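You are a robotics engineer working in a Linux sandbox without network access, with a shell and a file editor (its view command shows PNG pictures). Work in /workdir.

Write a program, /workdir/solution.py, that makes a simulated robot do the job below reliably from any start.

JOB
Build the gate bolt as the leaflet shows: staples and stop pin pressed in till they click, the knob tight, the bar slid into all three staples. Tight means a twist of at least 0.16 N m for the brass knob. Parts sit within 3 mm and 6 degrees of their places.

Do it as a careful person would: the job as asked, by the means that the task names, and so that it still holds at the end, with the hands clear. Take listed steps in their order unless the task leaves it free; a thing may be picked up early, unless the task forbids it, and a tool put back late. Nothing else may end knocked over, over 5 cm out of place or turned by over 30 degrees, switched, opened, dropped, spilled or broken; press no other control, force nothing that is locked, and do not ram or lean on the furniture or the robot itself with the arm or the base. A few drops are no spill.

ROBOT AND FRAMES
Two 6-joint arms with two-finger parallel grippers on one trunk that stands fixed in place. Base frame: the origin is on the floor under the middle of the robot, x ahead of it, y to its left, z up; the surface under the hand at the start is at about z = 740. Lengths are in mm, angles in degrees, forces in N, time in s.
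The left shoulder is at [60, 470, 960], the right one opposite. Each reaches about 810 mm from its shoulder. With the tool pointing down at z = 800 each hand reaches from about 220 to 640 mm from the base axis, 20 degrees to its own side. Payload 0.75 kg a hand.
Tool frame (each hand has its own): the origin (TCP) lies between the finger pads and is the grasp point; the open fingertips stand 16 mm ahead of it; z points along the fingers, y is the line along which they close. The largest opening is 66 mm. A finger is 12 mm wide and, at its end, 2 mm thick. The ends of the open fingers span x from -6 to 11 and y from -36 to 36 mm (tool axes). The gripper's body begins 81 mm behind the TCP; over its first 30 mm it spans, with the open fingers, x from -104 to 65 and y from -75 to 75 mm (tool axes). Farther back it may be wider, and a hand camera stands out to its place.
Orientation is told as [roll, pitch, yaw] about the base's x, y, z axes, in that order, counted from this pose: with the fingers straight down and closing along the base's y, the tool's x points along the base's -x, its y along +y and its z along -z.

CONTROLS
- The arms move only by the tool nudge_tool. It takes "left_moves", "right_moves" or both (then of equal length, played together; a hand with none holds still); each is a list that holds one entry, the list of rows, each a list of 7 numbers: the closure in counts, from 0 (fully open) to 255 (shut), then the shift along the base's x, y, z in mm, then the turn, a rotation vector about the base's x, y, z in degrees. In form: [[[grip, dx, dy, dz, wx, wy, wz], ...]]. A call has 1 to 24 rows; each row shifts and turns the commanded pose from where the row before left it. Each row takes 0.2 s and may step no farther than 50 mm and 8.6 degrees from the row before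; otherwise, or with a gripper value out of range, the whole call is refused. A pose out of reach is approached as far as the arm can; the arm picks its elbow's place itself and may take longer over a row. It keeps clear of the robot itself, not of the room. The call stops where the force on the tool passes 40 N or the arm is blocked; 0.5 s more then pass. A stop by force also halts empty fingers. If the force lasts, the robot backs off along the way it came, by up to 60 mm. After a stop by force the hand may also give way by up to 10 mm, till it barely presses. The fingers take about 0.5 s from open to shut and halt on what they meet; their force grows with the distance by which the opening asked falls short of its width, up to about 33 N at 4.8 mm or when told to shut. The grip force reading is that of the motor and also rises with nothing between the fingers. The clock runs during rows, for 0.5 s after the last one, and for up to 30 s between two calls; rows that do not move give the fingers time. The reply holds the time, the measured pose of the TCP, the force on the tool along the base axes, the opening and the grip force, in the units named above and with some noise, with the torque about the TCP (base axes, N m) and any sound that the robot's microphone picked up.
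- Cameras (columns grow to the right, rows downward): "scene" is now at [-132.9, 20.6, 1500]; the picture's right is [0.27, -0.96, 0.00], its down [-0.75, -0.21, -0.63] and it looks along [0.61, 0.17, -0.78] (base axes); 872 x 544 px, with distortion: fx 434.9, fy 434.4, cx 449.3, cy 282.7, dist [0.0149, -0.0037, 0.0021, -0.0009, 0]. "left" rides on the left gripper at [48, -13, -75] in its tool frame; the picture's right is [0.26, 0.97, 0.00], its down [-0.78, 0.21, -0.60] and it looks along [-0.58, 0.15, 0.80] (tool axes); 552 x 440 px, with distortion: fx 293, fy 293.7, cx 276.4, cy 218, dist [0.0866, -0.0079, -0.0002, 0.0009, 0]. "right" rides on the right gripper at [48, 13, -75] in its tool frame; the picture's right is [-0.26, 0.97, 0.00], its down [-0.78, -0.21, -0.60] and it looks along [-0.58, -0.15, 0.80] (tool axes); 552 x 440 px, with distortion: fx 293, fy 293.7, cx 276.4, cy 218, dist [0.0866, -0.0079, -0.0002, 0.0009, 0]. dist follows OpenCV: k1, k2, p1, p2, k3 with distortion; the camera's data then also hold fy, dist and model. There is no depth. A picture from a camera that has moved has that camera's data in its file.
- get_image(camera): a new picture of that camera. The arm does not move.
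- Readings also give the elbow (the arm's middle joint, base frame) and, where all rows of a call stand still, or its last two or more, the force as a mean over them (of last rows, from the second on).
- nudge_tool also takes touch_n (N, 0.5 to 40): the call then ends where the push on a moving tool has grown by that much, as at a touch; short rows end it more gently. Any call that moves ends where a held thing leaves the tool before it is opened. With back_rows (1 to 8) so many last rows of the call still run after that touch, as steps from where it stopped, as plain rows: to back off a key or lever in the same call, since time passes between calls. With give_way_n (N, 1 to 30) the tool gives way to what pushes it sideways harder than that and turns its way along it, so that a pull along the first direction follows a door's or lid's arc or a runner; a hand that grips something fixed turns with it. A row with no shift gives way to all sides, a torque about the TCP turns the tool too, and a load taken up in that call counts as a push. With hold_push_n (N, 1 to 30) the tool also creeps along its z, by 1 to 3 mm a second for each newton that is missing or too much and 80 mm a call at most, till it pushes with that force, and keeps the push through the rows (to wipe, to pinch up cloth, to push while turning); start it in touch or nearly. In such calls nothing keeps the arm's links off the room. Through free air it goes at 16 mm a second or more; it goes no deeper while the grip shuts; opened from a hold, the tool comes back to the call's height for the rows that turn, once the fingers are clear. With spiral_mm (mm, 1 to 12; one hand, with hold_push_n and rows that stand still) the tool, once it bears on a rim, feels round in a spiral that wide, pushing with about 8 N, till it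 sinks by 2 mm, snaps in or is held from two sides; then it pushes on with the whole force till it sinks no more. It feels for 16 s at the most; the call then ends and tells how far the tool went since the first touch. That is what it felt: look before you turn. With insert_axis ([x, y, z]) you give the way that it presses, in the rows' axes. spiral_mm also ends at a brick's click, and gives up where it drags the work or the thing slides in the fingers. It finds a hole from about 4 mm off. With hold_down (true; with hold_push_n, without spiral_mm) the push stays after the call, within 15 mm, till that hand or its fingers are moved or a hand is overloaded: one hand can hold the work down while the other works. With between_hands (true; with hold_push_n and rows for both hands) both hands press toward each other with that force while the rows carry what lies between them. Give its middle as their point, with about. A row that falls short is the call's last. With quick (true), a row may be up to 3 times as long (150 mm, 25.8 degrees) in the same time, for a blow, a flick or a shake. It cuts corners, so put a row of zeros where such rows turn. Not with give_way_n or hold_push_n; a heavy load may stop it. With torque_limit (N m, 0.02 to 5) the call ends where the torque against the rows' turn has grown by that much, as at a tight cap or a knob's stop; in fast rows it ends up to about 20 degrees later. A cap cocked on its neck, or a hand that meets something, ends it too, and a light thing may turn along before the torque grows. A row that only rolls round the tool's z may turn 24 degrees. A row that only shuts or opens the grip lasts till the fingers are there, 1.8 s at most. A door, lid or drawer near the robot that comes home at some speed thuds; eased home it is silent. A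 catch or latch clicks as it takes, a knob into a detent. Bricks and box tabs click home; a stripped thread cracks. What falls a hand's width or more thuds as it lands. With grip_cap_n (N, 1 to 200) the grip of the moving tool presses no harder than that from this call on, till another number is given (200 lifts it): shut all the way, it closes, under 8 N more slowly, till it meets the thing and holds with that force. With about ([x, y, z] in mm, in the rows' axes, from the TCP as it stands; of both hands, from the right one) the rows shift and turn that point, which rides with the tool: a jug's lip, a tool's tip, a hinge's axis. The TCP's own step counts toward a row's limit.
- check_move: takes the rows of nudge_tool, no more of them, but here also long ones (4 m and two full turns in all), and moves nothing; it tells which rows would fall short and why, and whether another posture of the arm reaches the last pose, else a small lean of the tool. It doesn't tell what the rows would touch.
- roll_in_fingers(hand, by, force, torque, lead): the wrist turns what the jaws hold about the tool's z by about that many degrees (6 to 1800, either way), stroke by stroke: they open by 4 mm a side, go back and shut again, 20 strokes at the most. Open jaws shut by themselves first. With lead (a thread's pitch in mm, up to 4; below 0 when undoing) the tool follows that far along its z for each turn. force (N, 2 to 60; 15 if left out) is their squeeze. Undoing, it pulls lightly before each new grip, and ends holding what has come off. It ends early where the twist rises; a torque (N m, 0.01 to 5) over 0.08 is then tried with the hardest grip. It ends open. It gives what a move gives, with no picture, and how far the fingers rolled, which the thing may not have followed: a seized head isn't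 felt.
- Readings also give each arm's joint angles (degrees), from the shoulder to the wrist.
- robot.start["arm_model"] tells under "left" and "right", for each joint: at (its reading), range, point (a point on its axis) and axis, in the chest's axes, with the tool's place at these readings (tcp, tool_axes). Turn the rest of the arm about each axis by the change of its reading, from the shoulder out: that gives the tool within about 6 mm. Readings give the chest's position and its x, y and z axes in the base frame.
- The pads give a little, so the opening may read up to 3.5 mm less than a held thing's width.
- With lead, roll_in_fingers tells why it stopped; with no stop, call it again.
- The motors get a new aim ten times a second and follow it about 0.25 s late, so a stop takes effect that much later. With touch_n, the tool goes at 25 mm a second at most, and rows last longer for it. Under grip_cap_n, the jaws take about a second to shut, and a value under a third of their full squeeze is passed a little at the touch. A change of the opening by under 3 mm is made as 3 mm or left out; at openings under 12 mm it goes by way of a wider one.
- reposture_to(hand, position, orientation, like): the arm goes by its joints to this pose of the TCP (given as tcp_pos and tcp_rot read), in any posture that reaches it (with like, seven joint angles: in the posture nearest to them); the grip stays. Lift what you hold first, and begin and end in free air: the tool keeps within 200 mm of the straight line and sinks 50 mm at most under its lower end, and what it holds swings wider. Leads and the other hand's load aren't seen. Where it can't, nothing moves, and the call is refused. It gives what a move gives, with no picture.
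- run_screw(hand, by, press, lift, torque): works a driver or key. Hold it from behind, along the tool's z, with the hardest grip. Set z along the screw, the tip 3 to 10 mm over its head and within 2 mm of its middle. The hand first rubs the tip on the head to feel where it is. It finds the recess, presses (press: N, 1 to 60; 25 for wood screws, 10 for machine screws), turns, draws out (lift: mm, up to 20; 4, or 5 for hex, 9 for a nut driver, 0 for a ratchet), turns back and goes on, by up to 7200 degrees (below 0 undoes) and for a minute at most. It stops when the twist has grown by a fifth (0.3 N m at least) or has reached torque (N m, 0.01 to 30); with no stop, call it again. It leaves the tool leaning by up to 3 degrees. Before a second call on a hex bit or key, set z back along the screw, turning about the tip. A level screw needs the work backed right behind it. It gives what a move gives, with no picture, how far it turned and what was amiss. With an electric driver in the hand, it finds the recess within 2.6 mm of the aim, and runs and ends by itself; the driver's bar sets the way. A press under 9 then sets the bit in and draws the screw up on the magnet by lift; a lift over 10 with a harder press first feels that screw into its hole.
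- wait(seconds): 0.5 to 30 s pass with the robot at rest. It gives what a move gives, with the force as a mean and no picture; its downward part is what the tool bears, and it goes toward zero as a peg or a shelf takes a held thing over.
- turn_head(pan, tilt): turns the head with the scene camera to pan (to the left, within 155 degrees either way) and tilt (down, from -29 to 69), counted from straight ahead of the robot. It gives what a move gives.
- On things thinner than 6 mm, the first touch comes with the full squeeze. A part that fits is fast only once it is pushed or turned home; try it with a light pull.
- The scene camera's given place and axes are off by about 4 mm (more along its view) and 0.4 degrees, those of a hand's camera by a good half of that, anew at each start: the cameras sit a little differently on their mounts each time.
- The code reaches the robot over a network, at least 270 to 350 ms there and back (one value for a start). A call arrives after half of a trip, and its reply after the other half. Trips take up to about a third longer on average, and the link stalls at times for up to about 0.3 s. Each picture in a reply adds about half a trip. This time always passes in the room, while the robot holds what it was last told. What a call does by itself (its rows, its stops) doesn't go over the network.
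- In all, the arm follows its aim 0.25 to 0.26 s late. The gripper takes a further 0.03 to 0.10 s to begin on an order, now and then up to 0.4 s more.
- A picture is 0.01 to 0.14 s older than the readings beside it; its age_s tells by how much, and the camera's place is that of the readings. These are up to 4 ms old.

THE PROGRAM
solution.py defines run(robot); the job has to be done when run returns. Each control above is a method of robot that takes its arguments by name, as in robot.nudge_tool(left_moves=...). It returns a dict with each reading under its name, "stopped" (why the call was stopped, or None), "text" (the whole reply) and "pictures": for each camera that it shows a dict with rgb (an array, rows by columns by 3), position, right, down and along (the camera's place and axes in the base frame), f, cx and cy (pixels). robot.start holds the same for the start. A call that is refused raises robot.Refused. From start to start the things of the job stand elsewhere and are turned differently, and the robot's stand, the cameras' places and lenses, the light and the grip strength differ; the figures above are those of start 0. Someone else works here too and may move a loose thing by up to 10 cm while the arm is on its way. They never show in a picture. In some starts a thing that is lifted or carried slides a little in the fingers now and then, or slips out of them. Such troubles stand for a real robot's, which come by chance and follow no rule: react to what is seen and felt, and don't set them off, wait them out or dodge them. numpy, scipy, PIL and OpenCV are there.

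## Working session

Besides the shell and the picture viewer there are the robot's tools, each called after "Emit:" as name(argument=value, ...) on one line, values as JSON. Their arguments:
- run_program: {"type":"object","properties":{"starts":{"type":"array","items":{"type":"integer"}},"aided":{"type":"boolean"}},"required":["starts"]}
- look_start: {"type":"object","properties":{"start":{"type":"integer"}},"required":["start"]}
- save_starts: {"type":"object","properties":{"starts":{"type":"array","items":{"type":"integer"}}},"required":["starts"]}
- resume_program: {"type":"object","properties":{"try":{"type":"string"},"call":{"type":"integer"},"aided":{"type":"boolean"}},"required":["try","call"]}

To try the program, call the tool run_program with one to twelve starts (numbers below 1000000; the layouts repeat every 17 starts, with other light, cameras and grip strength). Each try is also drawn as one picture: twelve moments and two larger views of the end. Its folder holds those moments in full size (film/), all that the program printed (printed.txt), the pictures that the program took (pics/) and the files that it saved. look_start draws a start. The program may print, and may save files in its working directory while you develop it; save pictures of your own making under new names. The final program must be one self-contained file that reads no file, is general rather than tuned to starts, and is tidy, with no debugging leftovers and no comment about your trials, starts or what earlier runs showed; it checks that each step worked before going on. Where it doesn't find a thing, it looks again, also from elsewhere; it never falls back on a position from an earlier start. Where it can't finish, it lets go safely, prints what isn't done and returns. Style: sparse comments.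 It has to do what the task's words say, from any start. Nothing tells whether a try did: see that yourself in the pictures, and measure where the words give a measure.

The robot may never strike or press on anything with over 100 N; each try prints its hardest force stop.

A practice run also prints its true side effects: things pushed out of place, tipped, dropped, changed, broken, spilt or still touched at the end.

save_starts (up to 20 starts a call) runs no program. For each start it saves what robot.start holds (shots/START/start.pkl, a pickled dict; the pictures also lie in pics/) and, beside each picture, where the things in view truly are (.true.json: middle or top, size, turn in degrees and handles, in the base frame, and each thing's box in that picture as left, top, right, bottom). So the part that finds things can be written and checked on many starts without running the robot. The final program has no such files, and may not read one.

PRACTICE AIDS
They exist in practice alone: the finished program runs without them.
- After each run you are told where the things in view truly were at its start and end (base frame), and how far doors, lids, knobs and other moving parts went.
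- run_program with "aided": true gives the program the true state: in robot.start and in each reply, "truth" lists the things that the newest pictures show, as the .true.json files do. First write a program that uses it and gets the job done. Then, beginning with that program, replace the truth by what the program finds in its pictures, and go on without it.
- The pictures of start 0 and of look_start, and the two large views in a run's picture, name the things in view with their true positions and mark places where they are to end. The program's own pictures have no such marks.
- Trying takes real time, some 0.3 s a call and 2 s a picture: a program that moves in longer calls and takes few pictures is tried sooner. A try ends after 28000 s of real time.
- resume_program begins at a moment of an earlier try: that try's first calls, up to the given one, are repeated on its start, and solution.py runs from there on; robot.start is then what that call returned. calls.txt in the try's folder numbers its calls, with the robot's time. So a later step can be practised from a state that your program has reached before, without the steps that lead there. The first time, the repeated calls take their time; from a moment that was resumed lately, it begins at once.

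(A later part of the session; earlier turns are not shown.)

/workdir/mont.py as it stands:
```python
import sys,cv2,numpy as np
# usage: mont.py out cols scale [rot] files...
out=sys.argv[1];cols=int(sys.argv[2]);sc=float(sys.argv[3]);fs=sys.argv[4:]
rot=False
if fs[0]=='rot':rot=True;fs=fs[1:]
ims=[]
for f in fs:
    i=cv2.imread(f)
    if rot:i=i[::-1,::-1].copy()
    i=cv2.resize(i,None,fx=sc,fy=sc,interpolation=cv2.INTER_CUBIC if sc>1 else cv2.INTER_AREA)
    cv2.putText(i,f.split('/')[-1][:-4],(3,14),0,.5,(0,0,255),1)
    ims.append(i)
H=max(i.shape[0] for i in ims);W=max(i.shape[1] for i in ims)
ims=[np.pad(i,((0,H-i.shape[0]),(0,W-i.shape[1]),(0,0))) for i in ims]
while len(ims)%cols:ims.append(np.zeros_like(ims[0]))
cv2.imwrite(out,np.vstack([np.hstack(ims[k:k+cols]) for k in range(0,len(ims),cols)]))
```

```bash
cd /workdir; ./L 036_start10 'travel|send|settle|open_to' | sed -n '30,75p'
```

```text
      fit[16]x1 s=0.90 n=262 d= [-0.5 0.2 -0. 0.3 -0.1 0.6]
  44-44 sight_mark View rack[373 -78 752] => True 
      fit[9]x1 s=1.00 n=154 d= [ 0.2 -0. -0. 0.2 0.2 0. ]
  47-47 sight_mark View rack[373 -78 752] => True 
      fit[9]x1 s=0.96 n=127 d= [-0.7 -0.4 0.5 -0.1 0.4 -0.2]
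23-47 calibrate right (rack[373 -78 752],board[526 163 759]) 7 cpu3.7
50-50 sight_mark View board[526 163 759] => True 
    fit[16]x1 s=0.91 n=204 d= [ 0.9 2.5 -2.6 0.4 0.2 -0.2]
50-50 sight_mark View rack[373 -78 752] => True 
    fit[9]x1 s=1.00 n=125 d= [-2.2 3.7 -2.5 0.3 0.4 -0.2]

##### find_the_parts 50 t 74.2 real 55 cpu 10
=== ck find_the_parts 50
50 > seek
  52-56 examine staple[241 -8 747] 
      fit[5]x22 s=0.17 n=154 d= [ 1.3 -2.7 -0. -0. -0.1 0.3]
      fit[2]x22 s=0.20 n=101 d= [ 5.1 -8.6 0.1 -0. 0. 11.8]
  56-60 examine pin[253 -62 748] 
      fit[5]x22 s=0.13 n=141 d= [ 0.9 -3.3 0.1 0. 0. -20.1]
      fit[2]x22 s=0.13 n=99 d= [ 6.4 3.6 -0.1 -0. 0. -5.2]
  60-64 examine pin[417 92 748] => staple[413 104 747] 
      fit[5]x13 s=0.77 n=192 d= [-1.6 -1.5 -0. -0. -0. -0.6]
  64-69 examine staple[ 497 -118 747] => staple[ 499 -120 747] 
      fit[5]x13 s=0.74 n=207 d= [ 2.2 -1.9 0.3 0.1 -0. -4.6]
  69-74 examine staple[239 -32 747] 
      fit[5]x22 s=0.12 n=141 d= [ 2.3 4.2 -0.1 0. 0. -11.7]
      fit[2]x22 s=0.18 n=100 d= [ -0.6 -1.1 -0.3 0. -0. -14. ]
  74-78 examine staple[241 14 747] 
      fit[5]x22 s=0.21 n=161 d= [ 0.2 -1. 0.1 -0. -0. -4.1]
      fit[2]x22 s=0.19 n=98 d= [ 4. -3.7 -0. -0. 0. 13.2]
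  80-84 examine pin[ 350 -260 748] => staple[ 348 -254 756] 
      fit[5]x13 s=0.38 n=129 d= [ 0.5 -1.1 -0.5 -0. 0. 26.6]
  84-89 examine pin[504 730 748] 
      fit[5]x22 s=0.00 n=196 d= [-0.1 0.3 -0. 0. 0. 0. ]
      fit[2]x22 s=0.00 n=93 d= [-0.2 -2. 0. -0. -0. -0.7]
  89-94 examine staple[646 94 747] => staple[644 94 747] 
      fit[5]x13 s=0.87 n=199 d= [-0.2 -0.4 -0.5 -0. -0.1 29.5]
  94-99 examine staple[520 730 747] 
      fit[5]x22 s=0.01 n=150 d= [ 4.6 -1.1 -0. -0. -0. -0.6]
      fit[2]x22 s=0.01 n=69 d= [ 2.9 -1.8 -0. -0. 0. -0.1]
  99-104 examine pin[253 22 748] 
      fit[5]x22 s=0.31 n=145 d= [ 0.7 4.1 -1.4 0. 0.1 25.2]
      fit[2]x22 s=0.27 n=60 d= [0.1 0.1 0.1 0. 0. 0.5]
  104-108 examine pin[398 484 748] => staple[396 506 755] cpu1.6
      fit[6]x26 s=0.81 n=704 d= [-1. 0.5 -0.1 -0.1 -0.1 0.1]
      fit[5]x26 s=0.46 n=153 d= [ 4.8 0.4 -2.4 12.1 6.9 0.9]
```

```bash
cd /workdir; ./L 036_start3 'travel|send|settle|open_to' | sed -n '176,260p'
```

```text
##### set_staple_1 257 t 650.8 real 235 cpu 42
=== ck set_staple_1 257
257-257 plan_mount staple[404 81 747] ((18,grip(z[ 0.77 0. -0.64],o48,w1.00),@[-55. 0. 5.]),(11.71,grip(z[ 0.77 0. -0.64],o48,w1.00),@[-55. 0. 5.]),(18,grip(z[ 0.77 0. -0
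257-257 plan_mount staple[ 299 -180 748] ((18,grip(z[ 0.77 0. -0.64],o48,w1.00),@[-55. 0. 5.]),(11.71,grip(z[ 0.77 0. -0.64],o48,w1.00),@[-55. 0. 5.]),(18,grip(z[ 0.77 0.
257-257 plan_mount staple[440 164 747] ((18,grip(z[ 0.77 0. -0.64],o48,w1.00),@[-55. 0. 5.]),(11.71,grip(z[ 0.77 0. -0.64],o48,w1.00),@[-55. 0. 5.]),(18,grip(z[ 0.77 0. -
257 > fetch staple[404 81 747] (@[-55. 0. 5.],@[-55. 0. 5.])
  257-261 examine staple[404 81 747] => staple[404 81 747] 
      fit[5]x13 s=0.55 n=198 d= [-0.2 -0.1 0. -0. -0. 1. ]
  261-261 plan_mount staple[404 81 747] ((18,grip(z[ 0.77 0. -0.64],o48,w1.00),@[-55. 0. 5.]),(18,grip(z[ 0.77 0. -0.64],o41,w0.80),@[-55. 0. 5.]),(11.71,grip(z[ 0.77 0. 
  261 > pick left staple[404 81 747] grip(z[ 0.77 0. -0.64],o41,w0.80) @[-1.1 0. 7. ]
    264-264 confirm View staple[405 81 747] 
        fit[5]x1 s=0.46 n=129 d= [ 1.2 -0.1 -0.1 0. 0. 0.2]
  261-269 pick 
257-269 fetch => @[-55. 0. 5.] 
269 > insert @[-55. 0. 5.] 16 12 7
  272-273 sight 
      fit[5]x2 s=0.98 n=138 d= [ 0.3 0.2 1.4 -0.9 -0.7 -0.5]
      fit[32]x2 s=0.88 n=215 d= [-0.2 -0. -0.4 0. 0.1 0.1]
  276-283 lower @[525.6 361.4 800.4] [21.5 0.5 31. ] => -1.90 miss [ 0.2 1. 1.8 -0.5 -0.2 -0.1] F[-2.6, -0.9, -0.8] 
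269-283 insert 
285-288 see_seated staple[527 351 779] @[-55. 0. 5.] 8 => !! the staple is not in its seat 
    fit[32]x4 s=0.92 n=329 d= [ 0. -0.1 -0.2 -0.1 0. 0.2]
    fit[5]x4 s=0.02 n=78 d= [-0. -0.1 0. 0. 0. -0.1]
TROUBLE 288 set_staple_1 the staple is not in its seat
288 > recover
  288 > let_go left
  288-289 let_go 
  289 > let_go right
  289-290 let_go 
  290-293 review 
      fit[32]x6 s=0.87 n=211 d= [ 0.4 0.1 0. -0. -0. 0.9]
      fit[9]x6 s=1.00 n=130 d= [-3.8 -0.2 -0.1 0. -0. -0.2]
      fit[6]x6 s=0.81 n=112 d= [-2.1 -0.5 -0.1 -0. -0. -2.8]
  293 > seek
  293-293 seek 
288-293 recover 
293-293 plan_mount staple[ 299 -180 748] ((5.17,grip(z[ 0.77 0. -0.64],o48,w1.00),@[-55. 0. 5.]),(5.14,grip(z[ 0.77 0. -0.64],o48,w1.00),@[-55. 0. 5.]),(5.17,grip(z[ 0.77
293-293 plan_mount staple[440 164 747] ((5.17,grip(z[ 0.77 0. -0.64],o48,w1.00),@[-55. 0. 5.]),(5.14,grip(z[ 0.77 0. -0.64],o48,w1.00),@[-55. 0. 5.]),(5.17,grip(z[ 0.77 0
293-293 plan_mount staple[527 351 779] ((18,grip(z[ 0.77 0. -0.64],o48,w1.00),@[-55. 0. 5.]),(11.36,grip(z[ 0.77 0. -0.64],o48,w1.00),@[-55. 0. 5.]),(18,grip(z[ 0.77 0. -
293 > fetch staple[527 351 779] (@[-55. 0. 5.],@[-55. 0. 5.])
  293-297 examine staple[527 351 779] => staple[527 353 776] cpu1.7
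      fit[32]x26 s=0.93 n=604 d= [-0.2 0.3 0.1 0.1 0.1 -0.1]
      fit[5]x26 s=0.37 n=142 d= [ 2.3 -1.1 -8.8 13.1 -15.5 8.4]
  297-297 plan_mount staple[527 353 776] ((18,grip(z[ 0.77 0. -0.64],o48,w1.00),@[-55. 0. 5.]),(18,grip(z[ 0.77 0. -0.64],o41,w0.80),@[-55. 0. 5.]),(11.36,grip(z[ 0.77 0.
  297 > pick left staple[527 353 776] grip(z[ 0.77 0. -0.64],o48,w1.00) @[-1.1 0. 7. ]
    301-301 confirm View staple[528 350 775] 
        fit[5]x1 s=0.41 n=140 d= [ 1. -2.6 -0. 0. -0. 1.7]
  297-307 pick 
293-307 fetch => @[-55. 0. 5.] cpu2.0
307 > insert @[-55. 0. 5.] 16 12 7
  309-310 sight 
      fit[5]x2 s=0.88 n=148 d= [-0.5 1.3 -0.3 4.8 2.1 -0.5]
      fit[32]x2 s=0.87 n=203 d= [ 0.6 0.2 0.1 0.1 -0.1 -0.2]
  315-325 lower @[525.9 363.1 802. ] [24.9 -0.8 30.6] => -0.75 miss [-0.4 1.1 0.7 -1.3 0.2 0. ] F[-2.3, -3.0, 3.4] 
307-325 insert 
327-330 see_seated staple[528 351 780] @[-55. 0. 5.] 8 => !! the staple is not in its seat 
    fit[32]x4 s=0.91 n=327 d= [-0.1 -0.4 -0.2 -0.1 -0. -0. ]
    fit[5]x4 s=0.01 n=77 d= [-0.1 -0.1 0. 0. -0.1 -0.1]
TROUBLE 330 set_staple_1 the staple is not in its seat
330 > recover
  330 > let_go left
  330-331 let_go 
  331 > let_go right
  331-332 let_go 
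  332-335 review 
      fit[32]x6 s=0.88 n=211 d= [ 0.5 0.1 0.1 -0. -0. 0.7]
      fit[9]x6 s=1.00 n=130 d= [-3.8 -0.2 -0.2 0. -0. -0.2]
      fit[6]x6 s=0.81 n=111 d= [ 0.8 -0.3 -0. -0. -0. 3.2]
  335 > seek
  335-335 seek 
330-335 recover 
335-335 plan_mount staple[ 299 -180 748] ((4.82,grip(z[ 0.77 0. -0.64],o48,w1.00),@[-55. 0. 5.]),(4.83,grip(z[ 0.77 0. -0.64],o48,w1.00),@[-55. 0. 5.]),(4.82,grip(z[ 0.77
335-335 plan_mount staple[440 164 747] ((4.82,grip(z[ 0.77 0. -0.64],o48,w1.00),@[-55. 0. 5.]),(4.83,grip(z[ 0.77 0. -0.64],o48,w1.00),@[-55. 0. 5.]),(4.82,grip(z[ 0.77 0
335-335 plan_mount staple[528 351 780] ((18,grip(z[ 0.77 0. -0.64],o48,w1.00),@[-55. 0. 5.]),(11.47,grip(z[ 0.77 0. -0.64],o48,w1.00),@[-55. 0. 5.]),(18,grip(z[ 0.77 0. -
335 > fetch staple[528 351 780] (@[-55. 0. 5.],@[-55. 0. 5.])
  335-339 examine staple[528 351 780] => staple[545 365 777] 
      fit[32]x26 s=0.94 n=607 d= [-0.1 0.4 0. 0. 0. -0.1]
      fit[5]x26 s=0.39 n=143 d= [ 2.5 -2.5 -8.3 23.3 -11. -4.3]
  339-339 plan_mount staple[545 365 777] ((18,grip(z[ 0.77 0. -0.64],o48,w1.00),@[-55. 0. 5.]),(18,grip(z[ 0.77 0. -0.64],o41,w0.80),@[-55. 0. 5.]),(11.47,grip(z[ 0.77 0.
  339 > move staple[545 365 777] (grip(z[ 0.77 0. -0.64],o48,w1.00),grip(z[ 0.77 0. -0.64],o41,w0.80))
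    339-339 plan_move staple[545 365 777] (grip(z[ 0.77 0. -0.64],o48,w1.00),grip(z[ 0.77 0. -0.64],o41,w0.80)) () => (left,grip(z[-0.27 0.34 0.9 ],o33,w0.32),@[ 5.3 2.4 
    339 > pick left staple[545 365 777] grip(z[-0.27 0.34 0.9 ],o33,w0.32) @[ 5.3 2.4 23.2]
      343-343 confirm View staple[543 364 777] 
          fit[5]x1 s=0.33 n=90 d= [-1.2 -1.2 -0. -0. 0. -2.2]
```

```bash
cd /workdir; cd runs/036_start3; ls f02[6-9]* f03[0-3]*; python3 /workdir/mont.py /workdir/v/a.png 2 1 f0288_see_seated0.jpg f0297_examine0.jpg f0297_examine1.jpg f0330_see_seated0.jpg
```

```text
f0261_examine0.jpg
f0261_examine1.jpg
f0264_confirm0.jpg
f0273_sight0.jpg
f0288_see_seated0.jpg
f0293_review0.jpg
f0297_examine0.jpg
f0297_examine1.jpg
f0301_confirm0.jpg
f0310_sight0.jpg
f0330_see_seated0.jpg
f0335_review0.jpg
f0339_examine0.jpg
f0339_examine1.jpg
```

View /workdir/v/a.png

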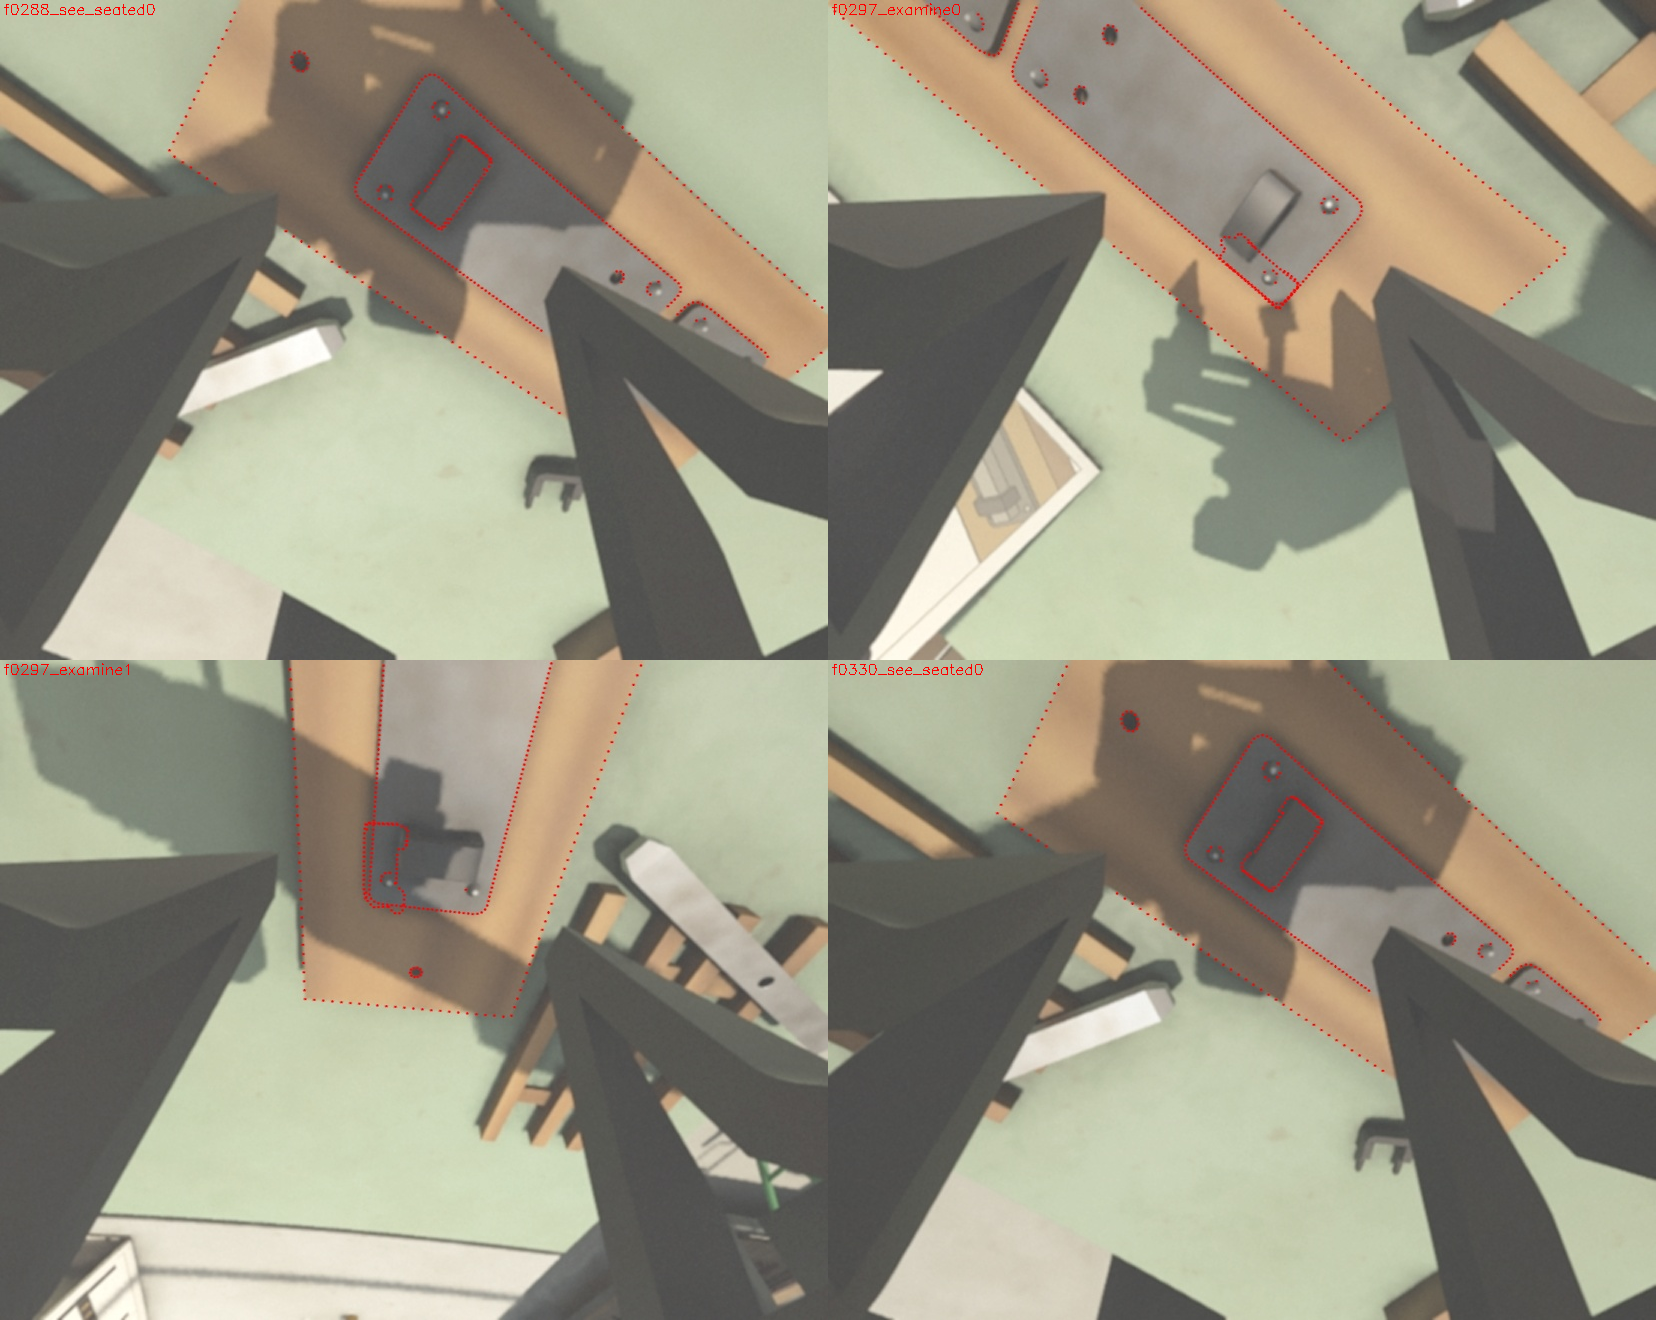

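```bash
cd /workdir; wc -l src/*.py dev.py
```

```text
  148 src/a_geom.py
   69 src/b_shapes.py
  193 src/c_vision.py
   85 src/d_calib.py
  212 src/e_arm.py
  143 src/f_room.py
  103 src/h_find.py
  242 src/i_survey.py
  183 src/j_job.py
  134 src/k_board.py
  319 src/l_build.py
  184 dev.py
 2015 total
```

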